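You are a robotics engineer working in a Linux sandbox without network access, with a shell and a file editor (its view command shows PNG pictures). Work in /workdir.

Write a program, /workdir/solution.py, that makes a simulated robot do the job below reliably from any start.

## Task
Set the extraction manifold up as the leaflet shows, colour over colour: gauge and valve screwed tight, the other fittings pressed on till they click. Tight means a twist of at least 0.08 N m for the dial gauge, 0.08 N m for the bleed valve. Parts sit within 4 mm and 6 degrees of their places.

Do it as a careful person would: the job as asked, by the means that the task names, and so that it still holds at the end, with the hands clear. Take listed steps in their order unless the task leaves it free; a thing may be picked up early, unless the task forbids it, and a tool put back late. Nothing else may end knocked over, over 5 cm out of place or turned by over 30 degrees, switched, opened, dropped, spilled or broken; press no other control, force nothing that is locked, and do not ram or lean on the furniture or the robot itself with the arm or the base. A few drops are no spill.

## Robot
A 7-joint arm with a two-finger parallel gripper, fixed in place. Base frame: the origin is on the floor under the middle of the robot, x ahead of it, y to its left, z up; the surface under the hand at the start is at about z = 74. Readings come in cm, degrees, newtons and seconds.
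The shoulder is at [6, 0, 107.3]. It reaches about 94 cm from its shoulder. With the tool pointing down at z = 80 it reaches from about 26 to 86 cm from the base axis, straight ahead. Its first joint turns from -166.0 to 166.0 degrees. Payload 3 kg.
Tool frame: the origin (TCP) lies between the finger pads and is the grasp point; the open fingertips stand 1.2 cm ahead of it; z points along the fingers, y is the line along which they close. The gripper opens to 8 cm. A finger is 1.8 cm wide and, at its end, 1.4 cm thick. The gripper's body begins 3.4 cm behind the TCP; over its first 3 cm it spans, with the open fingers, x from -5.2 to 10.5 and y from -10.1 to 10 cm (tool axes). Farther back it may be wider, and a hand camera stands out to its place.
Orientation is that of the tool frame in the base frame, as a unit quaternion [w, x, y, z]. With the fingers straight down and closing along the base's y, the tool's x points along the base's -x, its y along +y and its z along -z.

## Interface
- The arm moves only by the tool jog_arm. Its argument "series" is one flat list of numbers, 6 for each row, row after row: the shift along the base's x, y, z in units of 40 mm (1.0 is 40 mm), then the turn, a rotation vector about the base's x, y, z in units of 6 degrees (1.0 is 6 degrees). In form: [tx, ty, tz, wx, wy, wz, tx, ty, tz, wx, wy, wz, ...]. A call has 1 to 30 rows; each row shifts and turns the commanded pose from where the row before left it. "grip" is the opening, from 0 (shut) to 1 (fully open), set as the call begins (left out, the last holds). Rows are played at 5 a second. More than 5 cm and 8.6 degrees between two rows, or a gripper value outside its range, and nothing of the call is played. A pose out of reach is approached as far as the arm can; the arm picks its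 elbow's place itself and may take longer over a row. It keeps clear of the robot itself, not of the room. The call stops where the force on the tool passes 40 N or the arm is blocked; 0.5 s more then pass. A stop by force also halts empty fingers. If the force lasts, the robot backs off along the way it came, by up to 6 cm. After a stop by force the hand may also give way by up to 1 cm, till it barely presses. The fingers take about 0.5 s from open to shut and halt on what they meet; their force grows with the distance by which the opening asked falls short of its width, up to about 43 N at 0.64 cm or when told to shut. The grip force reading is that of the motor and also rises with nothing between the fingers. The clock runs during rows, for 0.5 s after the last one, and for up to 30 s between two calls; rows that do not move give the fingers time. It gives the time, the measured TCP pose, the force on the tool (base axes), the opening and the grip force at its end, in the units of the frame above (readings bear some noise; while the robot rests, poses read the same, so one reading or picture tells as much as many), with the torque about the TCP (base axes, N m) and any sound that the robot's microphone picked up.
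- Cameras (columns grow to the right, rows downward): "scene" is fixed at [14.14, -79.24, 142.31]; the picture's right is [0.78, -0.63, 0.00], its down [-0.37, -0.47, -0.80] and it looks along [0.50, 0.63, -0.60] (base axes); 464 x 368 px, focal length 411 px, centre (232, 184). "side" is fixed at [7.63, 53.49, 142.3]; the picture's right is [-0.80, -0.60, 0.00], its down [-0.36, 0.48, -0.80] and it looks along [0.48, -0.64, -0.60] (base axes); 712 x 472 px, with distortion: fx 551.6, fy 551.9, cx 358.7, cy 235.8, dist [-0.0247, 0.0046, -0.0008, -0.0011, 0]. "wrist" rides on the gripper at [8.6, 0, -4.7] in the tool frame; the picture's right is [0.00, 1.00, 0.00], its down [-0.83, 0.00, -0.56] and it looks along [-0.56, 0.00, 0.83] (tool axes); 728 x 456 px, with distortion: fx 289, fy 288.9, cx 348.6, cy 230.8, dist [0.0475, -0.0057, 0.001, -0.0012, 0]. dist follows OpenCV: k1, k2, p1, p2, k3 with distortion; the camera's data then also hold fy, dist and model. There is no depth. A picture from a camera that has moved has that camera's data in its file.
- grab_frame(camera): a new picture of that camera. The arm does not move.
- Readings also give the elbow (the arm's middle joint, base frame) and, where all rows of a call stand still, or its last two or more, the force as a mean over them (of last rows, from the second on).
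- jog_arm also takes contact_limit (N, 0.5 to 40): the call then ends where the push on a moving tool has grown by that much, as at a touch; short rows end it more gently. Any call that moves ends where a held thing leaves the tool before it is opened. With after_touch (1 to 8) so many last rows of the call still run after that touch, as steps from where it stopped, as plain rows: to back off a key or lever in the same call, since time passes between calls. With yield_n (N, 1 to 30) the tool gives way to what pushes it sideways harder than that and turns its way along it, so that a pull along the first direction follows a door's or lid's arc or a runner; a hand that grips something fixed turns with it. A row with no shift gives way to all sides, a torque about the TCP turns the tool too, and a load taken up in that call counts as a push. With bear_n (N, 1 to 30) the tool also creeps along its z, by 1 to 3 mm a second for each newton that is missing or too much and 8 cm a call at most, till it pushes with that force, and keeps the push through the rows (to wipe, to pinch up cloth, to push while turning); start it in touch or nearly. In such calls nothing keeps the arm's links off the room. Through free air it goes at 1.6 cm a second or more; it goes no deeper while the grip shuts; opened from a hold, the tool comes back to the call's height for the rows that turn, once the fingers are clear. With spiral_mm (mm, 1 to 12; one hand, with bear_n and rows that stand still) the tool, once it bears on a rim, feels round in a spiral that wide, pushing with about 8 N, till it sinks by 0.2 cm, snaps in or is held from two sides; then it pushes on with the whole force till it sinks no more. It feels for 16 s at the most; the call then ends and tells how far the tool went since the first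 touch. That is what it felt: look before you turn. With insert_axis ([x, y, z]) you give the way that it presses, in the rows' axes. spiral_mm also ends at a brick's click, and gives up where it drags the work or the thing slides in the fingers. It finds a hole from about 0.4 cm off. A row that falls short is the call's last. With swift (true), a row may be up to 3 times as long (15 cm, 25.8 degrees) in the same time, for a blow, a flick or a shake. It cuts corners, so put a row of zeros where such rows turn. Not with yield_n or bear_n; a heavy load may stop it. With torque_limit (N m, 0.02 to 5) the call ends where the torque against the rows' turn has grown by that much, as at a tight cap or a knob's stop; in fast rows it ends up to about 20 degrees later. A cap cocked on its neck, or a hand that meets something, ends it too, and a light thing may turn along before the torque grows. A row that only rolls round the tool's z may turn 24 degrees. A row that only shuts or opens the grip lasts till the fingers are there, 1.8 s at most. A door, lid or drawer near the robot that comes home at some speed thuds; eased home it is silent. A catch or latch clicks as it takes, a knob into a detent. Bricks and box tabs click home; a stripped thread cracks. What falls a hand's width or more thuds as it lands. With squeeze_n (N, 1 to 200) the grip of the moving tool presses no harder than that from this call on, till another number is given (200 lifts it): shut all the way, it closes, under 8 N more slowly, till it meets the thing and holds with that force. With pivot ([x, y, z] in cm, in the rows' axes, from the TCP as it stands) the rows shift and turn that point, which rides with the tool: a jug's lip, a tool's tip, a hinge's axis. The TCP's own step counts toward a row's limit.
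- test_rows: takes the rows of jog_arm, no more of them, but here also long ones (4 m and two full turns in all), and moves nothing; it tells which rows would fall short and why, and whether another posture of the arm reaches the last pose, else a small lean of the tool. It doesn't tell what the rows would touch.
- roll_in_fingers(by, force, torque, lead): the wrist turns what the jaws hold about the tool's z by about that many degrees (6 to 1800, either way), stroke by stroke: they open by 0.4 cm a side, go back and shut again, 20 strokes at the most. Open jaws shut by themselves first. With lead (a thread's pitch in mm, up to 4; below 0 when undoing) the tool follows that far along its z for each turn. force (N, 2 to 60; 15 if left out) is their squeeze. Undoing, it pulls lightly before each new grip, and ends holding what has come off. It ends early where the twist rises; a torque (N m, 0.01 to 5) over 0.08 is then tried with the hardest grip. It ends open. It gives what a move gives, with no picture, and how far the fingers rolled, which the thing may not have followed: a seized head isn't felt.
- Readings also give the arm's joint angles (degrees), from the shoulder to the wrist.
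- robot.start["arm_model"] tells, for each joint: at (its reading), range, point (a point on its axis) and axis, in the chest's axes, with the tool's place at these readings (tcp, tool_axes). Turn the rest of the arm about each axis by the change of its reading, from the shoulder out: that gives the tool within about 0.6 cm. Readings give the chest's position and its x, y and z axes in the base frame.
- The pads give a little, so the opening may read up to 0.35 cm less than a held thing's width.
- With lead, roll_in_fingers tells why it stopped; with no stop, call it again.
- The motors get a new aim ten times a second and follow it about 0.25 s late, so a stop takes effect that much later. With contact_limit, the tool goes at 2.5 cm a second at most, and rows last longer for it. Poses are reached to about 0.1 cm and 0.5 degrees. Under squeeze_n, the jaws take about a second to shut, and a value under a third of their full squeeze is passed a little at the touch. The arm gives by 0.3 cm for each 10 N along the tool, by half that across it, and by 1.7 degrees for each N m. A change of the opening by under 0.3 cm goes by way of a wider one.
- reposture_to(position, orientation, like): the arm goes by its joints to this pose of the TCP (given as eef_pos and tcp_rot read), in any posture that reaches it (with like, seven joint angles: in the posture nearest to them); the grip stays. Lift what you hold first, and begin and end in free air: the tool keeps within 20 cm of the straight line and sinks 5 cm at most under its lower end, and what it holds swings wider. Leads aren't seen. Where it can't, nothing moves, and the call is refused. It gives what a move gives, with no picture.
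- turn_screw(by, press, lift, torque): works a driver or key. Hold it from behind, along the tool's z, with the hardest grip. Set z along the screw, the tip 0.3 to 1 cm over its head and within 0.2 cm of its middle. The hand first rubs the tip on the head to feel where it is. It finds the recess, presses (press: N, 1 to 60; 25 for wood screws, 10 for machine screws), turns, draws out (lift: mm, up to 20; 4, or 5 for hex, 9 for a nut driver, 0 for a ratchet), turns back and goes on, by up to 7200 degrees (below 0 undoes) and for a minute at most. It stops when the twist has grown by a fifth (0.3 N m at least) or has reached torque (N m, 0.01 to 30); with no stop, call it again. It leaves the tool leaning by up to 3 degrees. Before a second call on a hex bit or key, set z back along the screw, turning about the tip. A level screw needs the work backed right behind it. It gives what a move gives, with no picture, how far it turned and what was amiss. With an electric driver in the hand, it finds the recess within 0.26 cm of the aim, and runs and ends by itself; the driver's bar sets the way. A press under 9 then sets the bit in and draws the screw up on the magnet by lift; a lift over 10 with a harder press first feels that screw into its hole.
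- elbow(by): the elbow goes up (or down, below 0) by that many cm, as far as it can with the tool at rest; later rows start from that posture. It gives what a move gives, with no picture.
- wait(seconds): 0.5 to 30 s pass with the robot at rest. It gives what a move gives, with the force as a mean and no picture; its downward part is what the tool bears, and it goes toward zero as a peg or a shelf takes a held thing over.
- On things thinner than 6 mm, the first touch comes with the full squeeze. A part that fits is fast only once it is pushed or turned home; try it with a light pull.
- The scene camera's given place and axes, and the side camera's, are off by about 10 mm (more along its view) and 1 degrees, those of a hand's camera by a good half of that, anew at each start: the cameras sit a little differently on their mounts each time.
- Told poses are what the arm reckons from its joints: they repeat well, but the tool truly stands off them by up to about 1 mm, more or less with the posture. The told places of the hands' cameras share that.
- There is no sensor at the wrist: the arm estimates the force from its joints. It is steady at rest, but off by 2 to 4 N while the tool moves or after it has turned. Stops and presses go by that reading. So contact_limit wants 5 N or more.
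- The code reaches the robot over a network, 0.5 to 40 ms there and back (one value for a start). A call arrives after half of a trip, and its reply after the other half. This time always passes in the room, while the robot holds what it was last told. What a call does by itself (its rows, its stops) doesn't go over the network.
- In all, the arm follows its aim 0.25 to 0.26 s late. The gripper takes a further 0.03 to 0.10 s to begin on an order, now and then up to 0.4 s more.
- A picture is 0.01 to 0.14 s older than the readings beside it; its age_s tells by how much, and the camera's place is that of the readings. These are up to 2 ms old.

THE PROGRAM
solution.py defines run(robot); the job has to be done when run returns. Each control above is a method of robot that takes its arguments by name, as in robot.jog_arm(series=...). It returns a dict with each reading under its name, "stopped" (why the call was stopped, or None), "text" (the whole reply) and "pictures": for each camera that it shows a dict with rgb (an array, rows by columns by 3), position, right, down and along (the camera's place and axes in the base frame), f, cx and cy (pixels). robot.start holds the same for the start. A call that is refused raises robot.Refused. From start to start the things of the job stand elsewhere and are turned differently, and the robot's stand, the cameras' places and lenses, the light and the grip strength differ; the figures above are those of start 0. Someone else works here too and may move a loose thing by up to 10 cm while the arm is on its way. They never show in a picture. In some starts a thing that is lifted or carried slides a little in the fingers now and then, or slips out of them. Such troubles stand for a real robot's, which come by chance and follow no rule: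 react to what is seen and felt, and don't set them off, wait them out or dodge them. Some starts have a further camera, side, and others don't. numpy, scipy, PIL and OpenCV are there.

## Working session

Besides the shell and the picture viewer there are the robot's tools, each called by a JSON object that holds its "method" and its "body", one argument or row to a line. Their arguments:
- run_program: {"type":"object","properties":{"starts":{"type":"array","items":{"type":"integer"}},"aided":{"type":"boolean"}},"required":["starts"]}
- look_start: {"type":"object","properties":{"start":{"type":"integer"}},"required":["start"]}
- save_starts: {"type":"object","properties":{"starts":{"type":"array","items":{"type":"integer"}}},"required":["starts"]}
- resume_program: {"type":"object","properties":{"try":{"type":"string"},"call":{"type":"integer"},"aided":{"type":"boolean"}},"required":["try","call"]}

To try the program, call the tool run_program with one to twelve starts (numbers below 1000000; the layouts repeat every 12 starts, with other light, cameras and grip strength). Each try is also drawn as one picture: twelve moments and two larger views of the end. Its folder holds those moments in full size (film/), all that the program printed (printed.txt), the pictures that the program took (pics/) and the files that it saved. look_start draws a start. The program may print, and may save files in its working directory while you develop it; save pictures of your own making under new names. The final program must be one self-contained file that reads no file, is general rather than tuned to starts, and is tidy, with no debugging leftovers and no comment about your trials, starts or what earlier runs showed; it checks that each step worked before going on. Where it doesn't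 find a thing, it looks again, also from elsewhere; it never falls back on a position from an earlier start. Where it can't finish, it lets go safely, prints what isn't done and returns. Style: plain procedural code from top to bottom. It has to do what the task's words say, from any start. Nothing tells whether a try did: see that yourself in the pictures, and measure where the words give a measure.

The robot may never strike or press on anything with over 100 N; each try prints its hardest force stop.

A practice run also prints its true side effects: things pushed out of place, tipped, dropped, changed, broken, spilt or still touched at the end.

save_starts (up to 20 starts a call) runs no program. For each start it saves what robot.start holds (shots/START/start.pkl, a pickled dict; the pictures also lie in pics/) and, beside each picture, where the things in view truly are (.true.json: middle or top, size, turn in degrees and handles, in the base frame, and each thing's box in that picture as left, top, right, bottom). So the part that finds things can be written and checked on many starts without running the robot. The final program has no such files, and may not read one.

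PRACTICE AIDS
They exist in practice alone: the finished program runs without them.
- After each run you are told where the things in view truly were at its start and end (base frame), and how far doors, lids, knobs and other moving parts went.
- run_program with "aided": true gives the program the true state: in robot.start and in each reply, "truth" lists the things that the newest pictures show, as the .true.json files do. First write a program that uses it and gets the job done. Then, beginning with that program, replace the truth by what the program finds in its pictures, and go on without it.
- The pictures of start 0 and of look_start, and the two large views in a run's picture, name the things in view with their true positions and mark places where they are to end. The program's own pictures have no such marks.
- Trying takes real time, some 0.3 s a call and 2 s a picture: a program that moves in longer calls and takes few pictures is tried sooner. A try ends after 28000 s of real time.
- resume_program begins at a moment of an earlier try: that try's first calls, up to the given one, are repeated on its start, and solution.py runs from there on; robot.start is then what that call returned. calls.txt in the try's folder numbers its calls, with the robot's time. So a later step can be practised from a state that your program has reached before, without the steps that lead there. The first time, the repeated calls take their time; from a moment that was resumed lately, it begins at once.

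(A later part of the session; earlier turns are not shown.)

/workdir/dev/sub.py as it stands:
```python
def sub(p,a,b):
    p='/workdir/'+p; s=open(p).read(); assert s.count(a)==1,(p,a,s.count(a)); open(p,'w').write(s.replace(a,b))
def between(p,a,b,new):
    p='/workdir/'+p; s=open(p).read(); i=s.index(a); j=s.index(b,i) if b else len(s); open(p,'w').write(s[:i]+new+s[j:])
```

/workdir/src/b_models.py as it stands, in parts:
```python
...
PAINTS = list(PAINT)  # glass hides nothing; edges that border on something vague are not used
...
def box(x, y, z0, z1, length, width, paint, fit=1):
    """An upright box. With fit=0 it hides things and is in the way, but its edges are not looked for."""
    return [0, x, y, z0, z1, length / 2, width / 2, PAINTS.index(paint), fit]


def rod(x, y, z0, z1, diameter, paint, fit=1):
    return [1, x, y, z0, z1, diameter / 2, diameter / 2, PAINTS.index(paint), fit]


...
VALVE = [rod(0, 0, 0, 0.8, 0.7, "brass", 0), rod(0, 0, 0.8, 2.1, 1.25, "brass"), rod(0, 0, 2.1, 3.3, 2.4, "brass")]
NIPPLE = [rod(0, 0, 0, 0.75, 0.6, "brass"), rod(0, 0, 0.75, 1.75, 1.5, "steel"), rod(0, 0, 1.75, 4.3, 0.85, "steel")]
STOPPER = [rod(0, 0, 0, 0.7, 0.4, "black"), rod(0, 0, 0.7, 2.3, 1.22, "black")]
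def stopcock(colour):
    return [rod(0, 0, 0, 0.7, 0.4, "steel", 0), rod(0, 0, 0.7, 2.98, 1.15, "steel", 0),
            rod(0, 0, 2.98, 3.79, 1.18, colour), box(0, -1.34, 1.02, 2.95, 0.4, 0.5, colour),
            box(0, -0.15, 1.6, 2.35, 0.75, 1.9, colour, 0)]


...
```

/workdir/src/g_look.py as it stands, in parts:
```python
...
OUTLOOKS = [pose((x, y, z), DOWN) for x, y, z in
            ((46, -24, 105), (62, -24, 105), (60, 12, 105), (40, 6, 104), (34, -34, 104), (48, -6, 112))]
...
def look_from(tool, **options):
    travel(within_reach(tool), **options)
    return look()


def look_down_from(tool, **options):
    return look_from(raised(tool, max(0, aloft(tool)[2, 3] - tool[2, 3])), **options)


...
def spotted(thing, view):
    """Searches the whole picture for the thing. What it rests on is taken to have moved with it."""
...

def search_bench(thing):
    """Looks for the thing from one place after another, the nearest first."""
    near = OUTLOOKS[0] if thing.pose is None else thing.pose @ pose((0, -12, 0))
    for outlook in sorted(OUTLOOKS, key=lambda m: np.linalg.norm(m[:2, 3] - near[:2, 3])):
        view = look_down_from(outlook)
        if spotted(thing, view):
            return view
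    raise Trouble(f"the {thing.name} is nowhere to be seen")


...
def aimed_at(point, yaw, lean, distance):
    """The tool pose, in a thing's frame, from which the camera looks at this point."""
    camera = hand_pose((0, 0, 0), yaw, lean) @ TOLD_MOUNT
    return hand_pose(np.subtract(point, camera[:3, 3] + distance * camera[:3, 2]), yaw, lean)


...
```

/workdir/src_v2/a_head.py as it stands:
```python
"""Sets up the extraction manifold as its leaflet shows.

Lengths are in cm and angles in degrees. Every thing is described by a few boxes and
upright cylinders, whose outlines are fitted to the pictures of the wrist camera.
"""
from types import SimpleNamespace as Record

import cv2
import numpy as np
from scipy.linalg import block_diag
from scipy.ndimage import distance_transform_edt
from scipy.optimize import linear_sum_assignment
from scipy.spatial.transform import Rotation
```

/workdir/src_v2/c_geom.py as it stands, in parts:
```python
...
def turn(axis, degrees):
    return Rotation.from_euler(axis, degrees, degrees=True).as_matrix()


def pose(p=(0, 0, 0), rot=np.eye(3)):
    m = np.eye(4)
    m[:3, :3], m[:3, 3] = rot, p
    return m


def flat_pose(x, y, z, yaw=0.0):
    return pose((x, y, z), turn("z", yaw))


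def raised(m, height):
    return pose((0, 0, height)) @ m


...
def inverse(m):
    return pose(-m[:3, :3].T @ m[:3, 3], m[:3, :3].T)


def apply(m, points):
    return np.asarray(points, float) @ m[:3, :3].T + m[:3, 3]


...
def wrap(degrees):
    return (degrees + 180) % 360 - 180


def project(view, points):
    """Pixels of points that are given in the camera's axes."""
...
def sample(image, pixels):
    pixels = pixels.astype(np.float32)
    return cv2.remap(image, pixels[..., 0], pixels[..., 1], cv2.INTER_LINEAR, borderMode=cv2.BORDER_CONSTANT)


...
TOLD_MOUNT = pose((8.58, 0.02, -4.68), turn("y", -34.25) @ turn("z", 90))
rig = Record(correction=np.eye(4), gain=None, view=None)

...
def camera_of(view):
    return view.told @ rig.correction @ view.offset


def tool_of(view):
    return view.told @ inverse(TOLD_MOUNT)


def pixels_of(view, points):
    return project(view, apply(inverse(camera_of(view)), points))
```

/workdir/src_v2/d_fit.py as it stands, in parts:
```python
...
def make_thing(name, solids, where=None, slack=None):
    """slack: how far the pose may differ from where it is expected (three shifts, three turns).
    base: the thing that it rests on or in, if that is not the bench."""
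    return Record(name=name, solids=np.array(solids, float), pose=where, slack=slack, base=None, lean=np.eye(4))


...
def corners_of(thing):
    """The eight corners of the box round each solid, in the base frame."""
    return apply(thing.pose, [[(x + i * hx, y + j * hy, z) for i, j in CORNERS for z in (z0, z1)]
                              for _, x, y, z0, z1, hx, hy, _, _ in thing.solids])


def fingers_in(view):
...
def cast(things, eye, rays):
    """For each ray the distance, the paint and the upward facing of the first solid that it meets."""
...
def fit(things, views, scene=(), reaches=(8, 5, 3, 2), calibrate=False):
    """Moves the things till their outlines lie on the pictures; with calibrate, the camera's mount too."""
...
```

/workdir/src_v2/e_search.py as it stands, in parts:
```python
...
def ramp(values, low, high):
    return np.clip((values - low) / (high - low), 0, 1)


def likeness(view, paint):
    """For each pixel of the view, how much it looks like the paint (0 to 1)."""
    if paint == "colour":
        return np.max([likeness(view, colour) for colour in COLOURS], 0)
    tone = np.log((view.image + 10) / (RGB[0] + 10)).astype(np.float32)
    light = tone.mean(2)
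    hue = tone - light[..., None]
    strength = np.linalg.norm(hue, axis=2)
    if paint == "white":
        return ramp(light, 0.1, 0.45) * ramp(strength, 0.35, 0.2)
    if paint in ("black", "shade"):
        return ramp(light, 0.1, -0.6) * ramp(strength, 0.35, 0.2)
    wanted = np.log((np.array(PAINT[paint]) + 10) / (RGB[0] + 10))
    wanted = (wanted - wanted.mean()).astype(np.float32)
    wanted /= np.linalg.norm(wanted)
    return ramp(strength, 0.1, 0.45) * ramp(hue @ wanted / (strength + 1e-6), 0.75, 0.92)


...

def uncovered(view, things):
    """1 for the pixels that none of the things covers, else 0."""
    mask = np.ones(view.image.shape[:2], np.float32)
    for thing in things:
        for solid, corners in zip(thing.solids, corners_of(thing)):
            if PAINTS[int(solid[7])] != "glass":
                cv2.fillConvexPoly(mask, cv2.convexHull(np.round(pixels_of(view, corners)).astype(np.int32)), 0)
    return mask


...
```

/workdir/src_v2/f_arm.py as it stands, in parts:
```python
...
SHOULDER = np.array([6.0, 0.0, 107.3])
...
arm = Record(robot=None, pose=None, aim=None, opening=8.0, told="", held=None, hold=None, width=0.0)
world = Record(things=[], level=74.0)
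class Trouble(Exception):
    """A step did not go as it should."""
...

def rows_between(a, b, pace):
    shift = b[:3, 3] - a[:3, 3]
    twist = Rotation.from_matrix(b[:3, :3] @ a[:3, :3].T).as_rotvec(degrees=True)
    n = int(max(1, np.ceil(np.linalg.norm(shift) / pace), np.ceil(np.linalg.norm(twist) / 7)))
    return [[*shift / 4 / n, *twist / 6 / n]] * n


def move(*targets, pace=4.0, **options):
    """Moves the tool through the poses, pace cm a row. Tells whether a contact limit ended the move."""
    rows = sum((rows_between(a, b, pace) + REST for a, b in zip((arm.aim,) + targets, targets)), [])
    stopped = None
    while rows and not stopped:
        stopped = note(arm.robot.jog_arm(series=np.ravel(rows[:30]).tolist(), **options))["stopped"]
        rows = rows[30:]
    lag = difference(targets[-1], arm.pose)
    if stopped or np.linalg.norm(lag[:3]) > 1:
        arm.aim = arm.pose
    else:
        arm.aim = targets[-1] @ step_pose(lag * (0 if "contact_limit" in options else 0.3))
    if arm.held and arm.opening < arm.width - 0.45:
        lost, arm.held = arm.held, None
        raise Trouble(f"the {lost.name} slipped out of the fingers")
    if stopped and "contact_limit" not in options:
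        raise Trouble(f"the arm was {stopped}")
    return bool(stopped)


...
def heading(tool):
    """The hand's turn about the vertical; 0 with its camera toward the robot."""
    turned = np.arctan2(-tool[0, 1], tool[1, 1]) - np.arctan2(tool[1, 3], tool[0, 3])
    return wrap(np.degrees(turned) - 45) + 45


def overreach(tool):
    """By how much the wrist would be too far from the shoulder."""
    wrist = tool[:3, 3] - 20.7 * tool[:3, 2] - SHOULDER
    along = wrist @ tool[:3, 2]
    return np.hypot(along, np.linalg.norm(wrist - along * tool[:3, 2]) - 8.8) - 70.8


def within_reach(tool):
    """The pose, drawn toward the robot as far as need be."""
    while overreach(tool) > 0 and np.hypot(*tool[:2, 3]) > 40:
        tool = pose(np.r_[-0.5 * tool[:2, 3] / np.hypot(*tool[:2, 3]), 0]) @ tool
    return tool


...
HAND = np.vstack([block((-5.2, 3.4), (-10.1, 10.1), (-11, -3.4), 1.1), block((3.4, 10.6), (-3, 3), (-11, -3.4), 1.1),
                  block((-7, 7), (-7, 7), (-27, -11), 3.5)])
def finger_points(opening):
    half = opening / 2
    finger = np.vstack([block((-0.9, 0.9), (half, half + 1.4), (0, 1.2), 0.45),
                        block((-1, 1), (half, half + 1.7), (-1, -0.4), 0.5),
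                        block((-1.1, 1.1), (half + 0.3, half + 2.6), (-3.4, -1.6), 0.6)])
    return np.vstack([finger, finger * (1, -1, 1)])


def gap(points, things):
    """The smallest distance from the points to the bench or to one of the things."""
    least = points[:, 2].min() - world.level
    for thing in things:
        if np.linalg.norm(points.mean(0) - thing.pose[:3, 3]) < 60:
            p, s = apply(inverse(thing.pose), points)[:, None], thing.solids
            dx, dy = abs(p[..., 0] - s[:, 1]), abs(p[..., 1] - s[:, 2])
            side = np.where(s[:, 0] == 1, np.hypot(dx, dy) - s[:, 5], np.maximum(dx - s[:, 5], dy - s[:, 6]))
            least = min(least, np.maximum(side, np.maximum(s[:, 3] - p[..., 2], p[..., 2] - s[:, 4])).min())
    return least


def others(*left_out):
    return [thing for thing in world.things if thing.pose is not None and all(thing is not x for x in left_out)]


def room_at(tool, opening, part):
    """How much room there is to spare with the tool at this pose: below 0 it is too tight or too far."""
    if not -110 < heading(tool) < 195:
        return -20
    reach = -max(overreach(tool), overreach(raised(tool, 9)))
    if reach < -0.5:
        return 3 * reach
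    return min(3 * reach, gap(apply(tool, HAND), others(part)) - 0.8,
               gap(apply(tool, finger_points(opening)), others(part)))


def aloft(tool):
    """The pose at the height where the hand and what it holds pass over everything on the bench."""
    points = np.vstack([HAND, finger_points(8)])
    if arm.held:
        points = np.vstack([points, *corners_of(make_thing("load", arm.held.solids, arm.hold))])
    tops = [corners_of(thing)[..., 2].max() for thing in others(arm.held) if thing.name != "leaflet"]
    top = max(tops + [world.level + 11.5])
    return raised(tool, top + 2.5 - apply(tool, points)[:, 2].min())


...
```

```bash
cd /workdir && python3 - <<'E'
import sys; sys.path.insert(0,'dev')
from sub import *
# models
sub('src/b_models.py','''NIPPLE = [rod(0, 0, 0, 0.75, 0.6, "brass"), rod(0, 0, 0.75, 1.75, 1.5, "steel"), rod(0, 0, 1.75, 4.3, 0.85, "steel")]''',
 '''NIPPLE = [rod(0, 0, 0, 0.75, 0.6, "brass"), rod(0, 0, 0.75, 1.75, 1.5, "steel"), rod(0, 0, 1.75, 4.3, 0.85, "steel")]''')
sub('src/b_models.py','''box(0, -1.34, 1.02, 2.95, 0.4, 0.5, colour),
            box(0, -0.15, 1.6, 2.35, 0.75, 1.9, colour, 0)]''','''box(0, -1.4, 1.02, 2.95, 0.4, 0.55, colour),
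            box(0, -0.15, 1.6, 2.35, 0.75, 1.9, colour, 0)]''')
# geometry
sub('src/c_geom.py','''def pixels_of(view, points):
    return project(view, apply(inverse(camera_of(view)), points))
''','''def pixels_of(view, points):
    return project(view, apply(inverse(camera_of(view)), points))


def rays_of(view, pixels):
    lens = np.array([[view.focal[0], 0, view.centre[0]], [0, view.focal[1], view.centre[1]], [0, 0, 1]])
    flat = cv2.undistortPoints(np.reshape(pixels, (-1, 1, 2)).astype(float), lens, view.dist)[:, 0]
    rays = np.c_[flat, np.ones(len(flat))] @ camera_of(view)[:3, :3].T
    return rays / np.linalg.norm(rays, axis=1, keepdims=True)
''')
sub('src/c_geom.py','rig = Record(correction=np.eye(4), gain=None, view=None)','rig = Record(correction=np.eye(4), gain=None)')
sub('src/d_fit.py','''    base: the thing that it rests on or in, if that is not the bench."""
    return Record(name=name, solids=np.array(solids, float), pose=where, slack=slack, base=None, lean=np.eye(4))''',
'''    base: the thing that it rests on or in, if it is not loose. near: where it was last, while its pose is unknown."""
    return Record(name=name, solids=np.array(solids, float), pose=where, slack=slack, base=None, near=None,
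                  lean=np.eye(4))''')
sub('src/e_search.py','''    tone = np.log(''','''    if paint == "steel":
        slopes = [cv2.Sobel(view.image.mean(2), cv2.CV_32F, *order) / 8 for order in ((1, 0), (0, 1))]
        return ramp(cv2.GaussianBlur(np.minimum(np.hypot(*slopes), 6), (0, 0), 2.5), 0.8, 3)
    tone = np.log(''')
sub('src/e_search.py','''def uncovered(view, things):
    """1 for the pixels that none of the things covers, else 0."""
    mask = np.ones(view.image.shape[:2], np.float32)
    for thing in things:
        for solid, corners in zip(thing.solids, corners_of(thing)):
            if PAINTS[int(solid[7])] != "glass":''','''def uncovered(view, things, paints=set(PAINTS) - {"glass"}):
    """1 for the pixels that no solid of the things with one of these paints covers, else 0."""
    mask = np.ones(view.image.shape[:2], np.float32)
    for thing in things:
        for solid, corners in zip(thing.solids, corners_of(thing)):
            if PAINTS[int(solid[7])] in paints:''')
# arm
between('src/f_arm.py','''    if arm.held and arm.opening < arm.width - 0.45:''','''    if stopped and "contact_limit"''','''    if arm.held and arm.opening < 0.5:
        lost, arm.held = arm.held, None
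        lose(lost)
        raise Trouble(f"the {lost.name} slipped out of the fingers")
''')
sub('src/f_arm.py','''def rows_between(''','''def lose(thing):
    thing.near, thing.pose, thing.base = np.r_[thing.pose[:2, 3], world.level], None, None


def rows_between(''')
between('src/f_arm.py','def overreach(tool):','def within_reach','''def wrist_of(tool):
    """The point where the axes of the wrist meet."""
    inward = np.cross((-tool[1, 3], tool[0, 3], 0), tool[:3, 2])
    return tool[:3, 3] - 20.7 * tool[:3, 2] + 8.8 * inward / np.linalg.norm(inward)


def overreach(tool):
    """By how much the wrist would be too far from the shoulder."""
    return np.linalg.norm(wrist_of(tool) - SHOULDER) - 70.8


''')
between('src/f_arm.py','def gap(points, things):','def aloft','''def gap(points, things):
    """The smallest distance from the points to one of the things."""
    least = 30
    for thing in things:
        p, s = apply(inverse(thing.pose), points)[:, None], thing.solids
        size = np.max(np.hypot(abs(s[:, 1]) + s[:, 5], abs(s[:, 2]) + s[:, 6]) + s[:, 4])
        p = p[np.linalg.norm(p[:, 0], axis=1) < size + least]
        if len(p):
            dx, dy = abs(p[..., 0] - s[:, 1]), abs(p[..., 1] - s[:, 2])
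            side = np.where(s[:, 0] == 1, np.hypot(dx, dy) - s[:, 5], np.maximum(dx - s[:, 5], dy - s[:, 6]))
            least = min(least, np.maximum(side, np.maximum(s[:, 3] - p[..., 2], p[..., 2] - s[:, 4])).min())
    return least


def others(*left_out):
    return [thing for thing in world.things if thing.pose is not None and all(thing is not x for x in left_out)]


def clearance(points, part):
    """The smallest distance from the points to the bench or to anything on it but the part."""
    return min(points[:, 2].min() - world.level, gap(points, others(part)))


def room_at(tool, opening, part):
    """How much room there is to spare with the tool at this pose: below 0 it is too tight or too far."""
    if not -130 < heading(tool) < 215:
        return -20
    reach = -max(overreach(tool), overreach(raised(tool, 9)))
    if reach < -0.5:
        return 3 * reach
    return min(3 * reach, clearance(apply(tool, HAND), part) - 0.8, clearance(wrist_of(tool)[None], part) - 8,
               clearance(apply(tool, finger_points(opening)), part))


''')
# look
sub('src/g_look.py','''    near = OUTLOOKS[0] if thing.pose is None else thing.pose @ pose((0, -12, 0))
    for outlook in sorted(OUTLOOKS, key=lambda m: np.linalg.norm(m[:2, 3] - near[:2, 3])):
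        view = look_down_from(outlook)
        if spotted(thing, view):
            return view
''','''    for view in views_round(thing):
        if spotted(thing, view):
            return view
''')
sub('src/g_look.py','''def search_bench(thing):
    """Looks for the thing from one place after another, the nearest first."""
''','''def views_round(thing):
    """Pictures of the bench from one place after another, beginning near where the thing was last."""
    last = thing.near if thing.pose is None else thing.pose[:3, 3]
    near = OUTLOOKS[0][:2, 3] if last is None else last[:2] - (12, 0)
    for outlook in sorted(OUTLOOKS, key=lambda m: np.linalg.norm(m[:2, 3] - near)):
        yield look_down_from(outlook)


def search_bench(thing):
''')
E
cat > src/g_stray.py <<'E'
# ---------------------------------------------------------------- finding a part that has fallen

ASTRAY = (0.15, 0.15, 0.15, 3, 3, 3)
ALIKE = [{"brass", "yellow", "label"}, {"black", "shade", "vague"}]


def bare(part, where, slack=ASTRAY):
    """The part with all its edges in use, as it shows when nothing holds it. Glass glints like steel."""
    solids = part.solids[part.solids[:, 4] - part.solids[:, 3] > 0.05].copy()
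    glass = solids[:, 7] == PAINTS.index("glass")
    solids[glass, 5:7] -= 0.02
    solids[glass, 7], solids[:, 8] = PAINTS.index("steel"), 1
    faces = part.solids[part.solids[:, 7] == PAINTS.index("white")]
    return make_thing(part.name, np.unique(np.vstack([solids, faces]), axis=0), where, slack)


def marked_middle(part):
    """The middle and the size of what bears the part's mark."""
    s = part.solids[part.solids[:, 7] == PAINTS.index(part.mark)]
    areas = (s[:, 5] + s[:, 6]) * (s[:, 4] - s[:, 3])
    return np.average(np.c_[s[:, 1:3], s[:, 3:5].mean(1)], 0, areas), areas.sum()


def depth_of(view, rays, part):
    """How far the rays go till they meet the fingers, the bench or anything but the part."""
    eye = camera_of(view)[:3, 3]
    bench = (world.level - eye[2]) / np.minimum(rays[:, 2], -1e-3)
    return np.minimum(bench, cast([fingers_in(view)] + others(part), eye, rays)[0])


def stray_marks(part, view):
    """Points where the picture shows the paint that marks the part, and nothing else that is known has it."""
    alike = next((group for group in ALIKE if part.mark in group), {part.mark})
    leaflet = [thing for thing in others() if thing.name == "leaflet"]
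    free = uncovered(view, others(part), alike) * uncovered(view, leaflet + [fingers_in(view)])
    marked = (likeness(view, part.mark) > (0.85 if part.mark == "black" else 0.5)) * cv2.erode(free, np.ones((5, 5)))
    count, labels = cv2.connectedComponents(cv2.dilate(marked.astype(np.uint8), np.ones((7, 7))))
    points, eye = [], camera_of(view)[:3, 3]
    for label in range(1, count):
        pixels = np.argwhere((labels == label) & (marked > 0))[:, ::-1]
        ray = rays_of(view, pixels.mean(0))
        depth = depth_of(view, ray, part)[0] - 0.8
        point = eye + ray[0] * depth
        if 0.15 < len(pixels) * (depth / view.focal[0]) ** 2 / marked_middle(part)[1] < 4 and 5 < depth < 60:
            points += [point] * bool(25 < point[0] < 95 and -70 < point[1] < 50)
    return points


def patch_of(part, view, point):
    """The rays round the point, how far each goes, and how much its pixel looks like each paint of the part."""
    eye = camera_of(view)[:3, 3]
    size = 1 + np.linalg.norm(corners_of(bare(part, np.eye(4))) - marked_middle(part)[0], axis=2).max()
    steps = np.linspace(-size, size, 100) * view.focal[0] / np.linalg.norm(point - eye)
    pixels = pixels_of(view, point) + np.stack(np.meshgrid(steps, steps), -1)
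    rays, looks = rays_of(view, pixels), np.zeros((len(PAINTS), 100 * 100))
    for paint in np.unique(bare(part, None).solids[:, 7]).astype(int):
        looks[paint] = sample(likeness(view, PAINTS[paint]) - 0.4, pixels).ravel()
    return Record(eye=eye, rays=rays, depth=depth_of(view, rays, part), looks=looks * (size / 50) ** 2)


def agreement(thing, patches):
    """By how much the area that the thing would cover looks like it."""
    total = 0
    for patch in patches:
        depth, paint, _ = cast([thing], patch.eye, patch.rays)
        covered = np.flatnonzero(depth < patch.depth)
        total += patch.looks[paint[covered], covered].sum()
    return total


def likeliest(part, views, point):
    """The pose, turned any way, that suits the pictures best with the part's mark at the point, and its support."""
    patches = [patch_of(part, view, point) for view in views]
    lever = "stopcock" in part.name
    turns = [turn("z", bearing) @ turn("y", tilt) @ turn("z", spin)
             for tilt in (0, 45, 68, 90, 115, 140, 180) for bearing in range(-180, 180, 15)
             for spin in ((0, 180) if lever and tilt % 180 else (0,)) if lever or tilt % 180 or bearing == -90]
    trials = [bare(part, pose(point, rot) @ pose(-marked_middle(part)[0]), (0.4, 0.4, 0.4, 10, 10, 10))
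              for rot in turns]
    results = []
    for trial in sorted(trials, key=lambda trial: -agreement(trial, patches))[:10]:
        groups = fit([trial], views, others(part), (8, 5, 3, 2))
        support = sum(map(support_of, groups)) / len(views)
        results.append((agreement(trial, patches) * (0.5 + support), support, trial.pose))
    return max(results, key=lambda result: result[0])[:0:-1]


def viewpoints(part, point):
    """Tool poses all round from which the camera has the point in sight, each as near as there is room."""
    tools = []
    for yaw in range(-210, 120, 30):
        for distance, lean in ((16, -10), (22, -15), (29, -20), (36, -20)):
            tool = flat_pose(*point) @ aimed_at((0, 0, 0), yaw, lean, distance)
            eye = (tool @ TOLD_MOUNT)[:3, 3]
            in_sight = cast(others(part), eye, (point - eye)[None] / distance)[0][0] > distance - 0.5
            if in_sight and room_at(tool, 8, part) > 1.5:
                tools.append((distance + abs(heading(tool) - heading(arm.aim)) / 30, tool))
                break
    return [tool for _, tool in sorted(tools, key=lambda entry: entry[0])]


def inspected(part, point):
    """Looks closely at a mark from two sides. Tells whether it is the part, and notes the part's pose."""
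    views, across, crossing = [], np.zeros((3, 3)), np.zeros(3)
    for tool in viewpoints(part, point)[:7]:
        if views and abs(wrap(heading(tool) - heading(tool_of(views[0])))) < 55:
            continue
        view = look_from(tool, grip=1)
        marks = [mark for mark in stray_marks(part, view) if np.linalg.norm(mark - point) < 4]
        if not marks and not views:
            return False
        if not marks:
            continue
        point = min(marks, key=lambda mark: np.linalg.norm(mark - point))
        ray = rays_of(view, pixels_of(view, point))[0]
        across += np.eye(3) - np.outer(ray, ray)
        crossing += (np.eye(3) - np.outer(ray, ray)) @ point
        views.append(view)
        if len(views) == 2:
            where, support = likeliest(part, views, np.linalg.solve(across, crossing))
            part.pose = where if support > 0.3 else None
            return part.pose is not None
    return False


def find_stray(part):
    """Searches round the place where a small part was last, and then all over the bench."""
    aims = (flat_pose(*part.near) @ aimed_at((0, 0, 0), yaw, -20, 34) for yaw in (-90, 0, 90))
    tried = []
    for view in chain((look_down_from(tool, grip=1) for tool in aims), views_round(part)):
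        for point in sorted(stray_marks(part, view), key=lambda point: np.linalg.norm(point - part.near))[:3]:
            if sum(np.linalg.norm(point - other) < 2.5 for other in tried) < 2:
                tried.append(point)
                if inspected(part, point):
                    return
    raise Trouble(f"the {part.name} is nowhere to be seen")


E
sed -i 's/^from types import/from itertools import chain\nfrom types import/' src/a_head.py; ls src
```

```text
a_head.py
b_models.py
c_geom.py
d_fit.py
e_search.py
f_arm.py
g_look.py
g_stray.py
h_job.py
```

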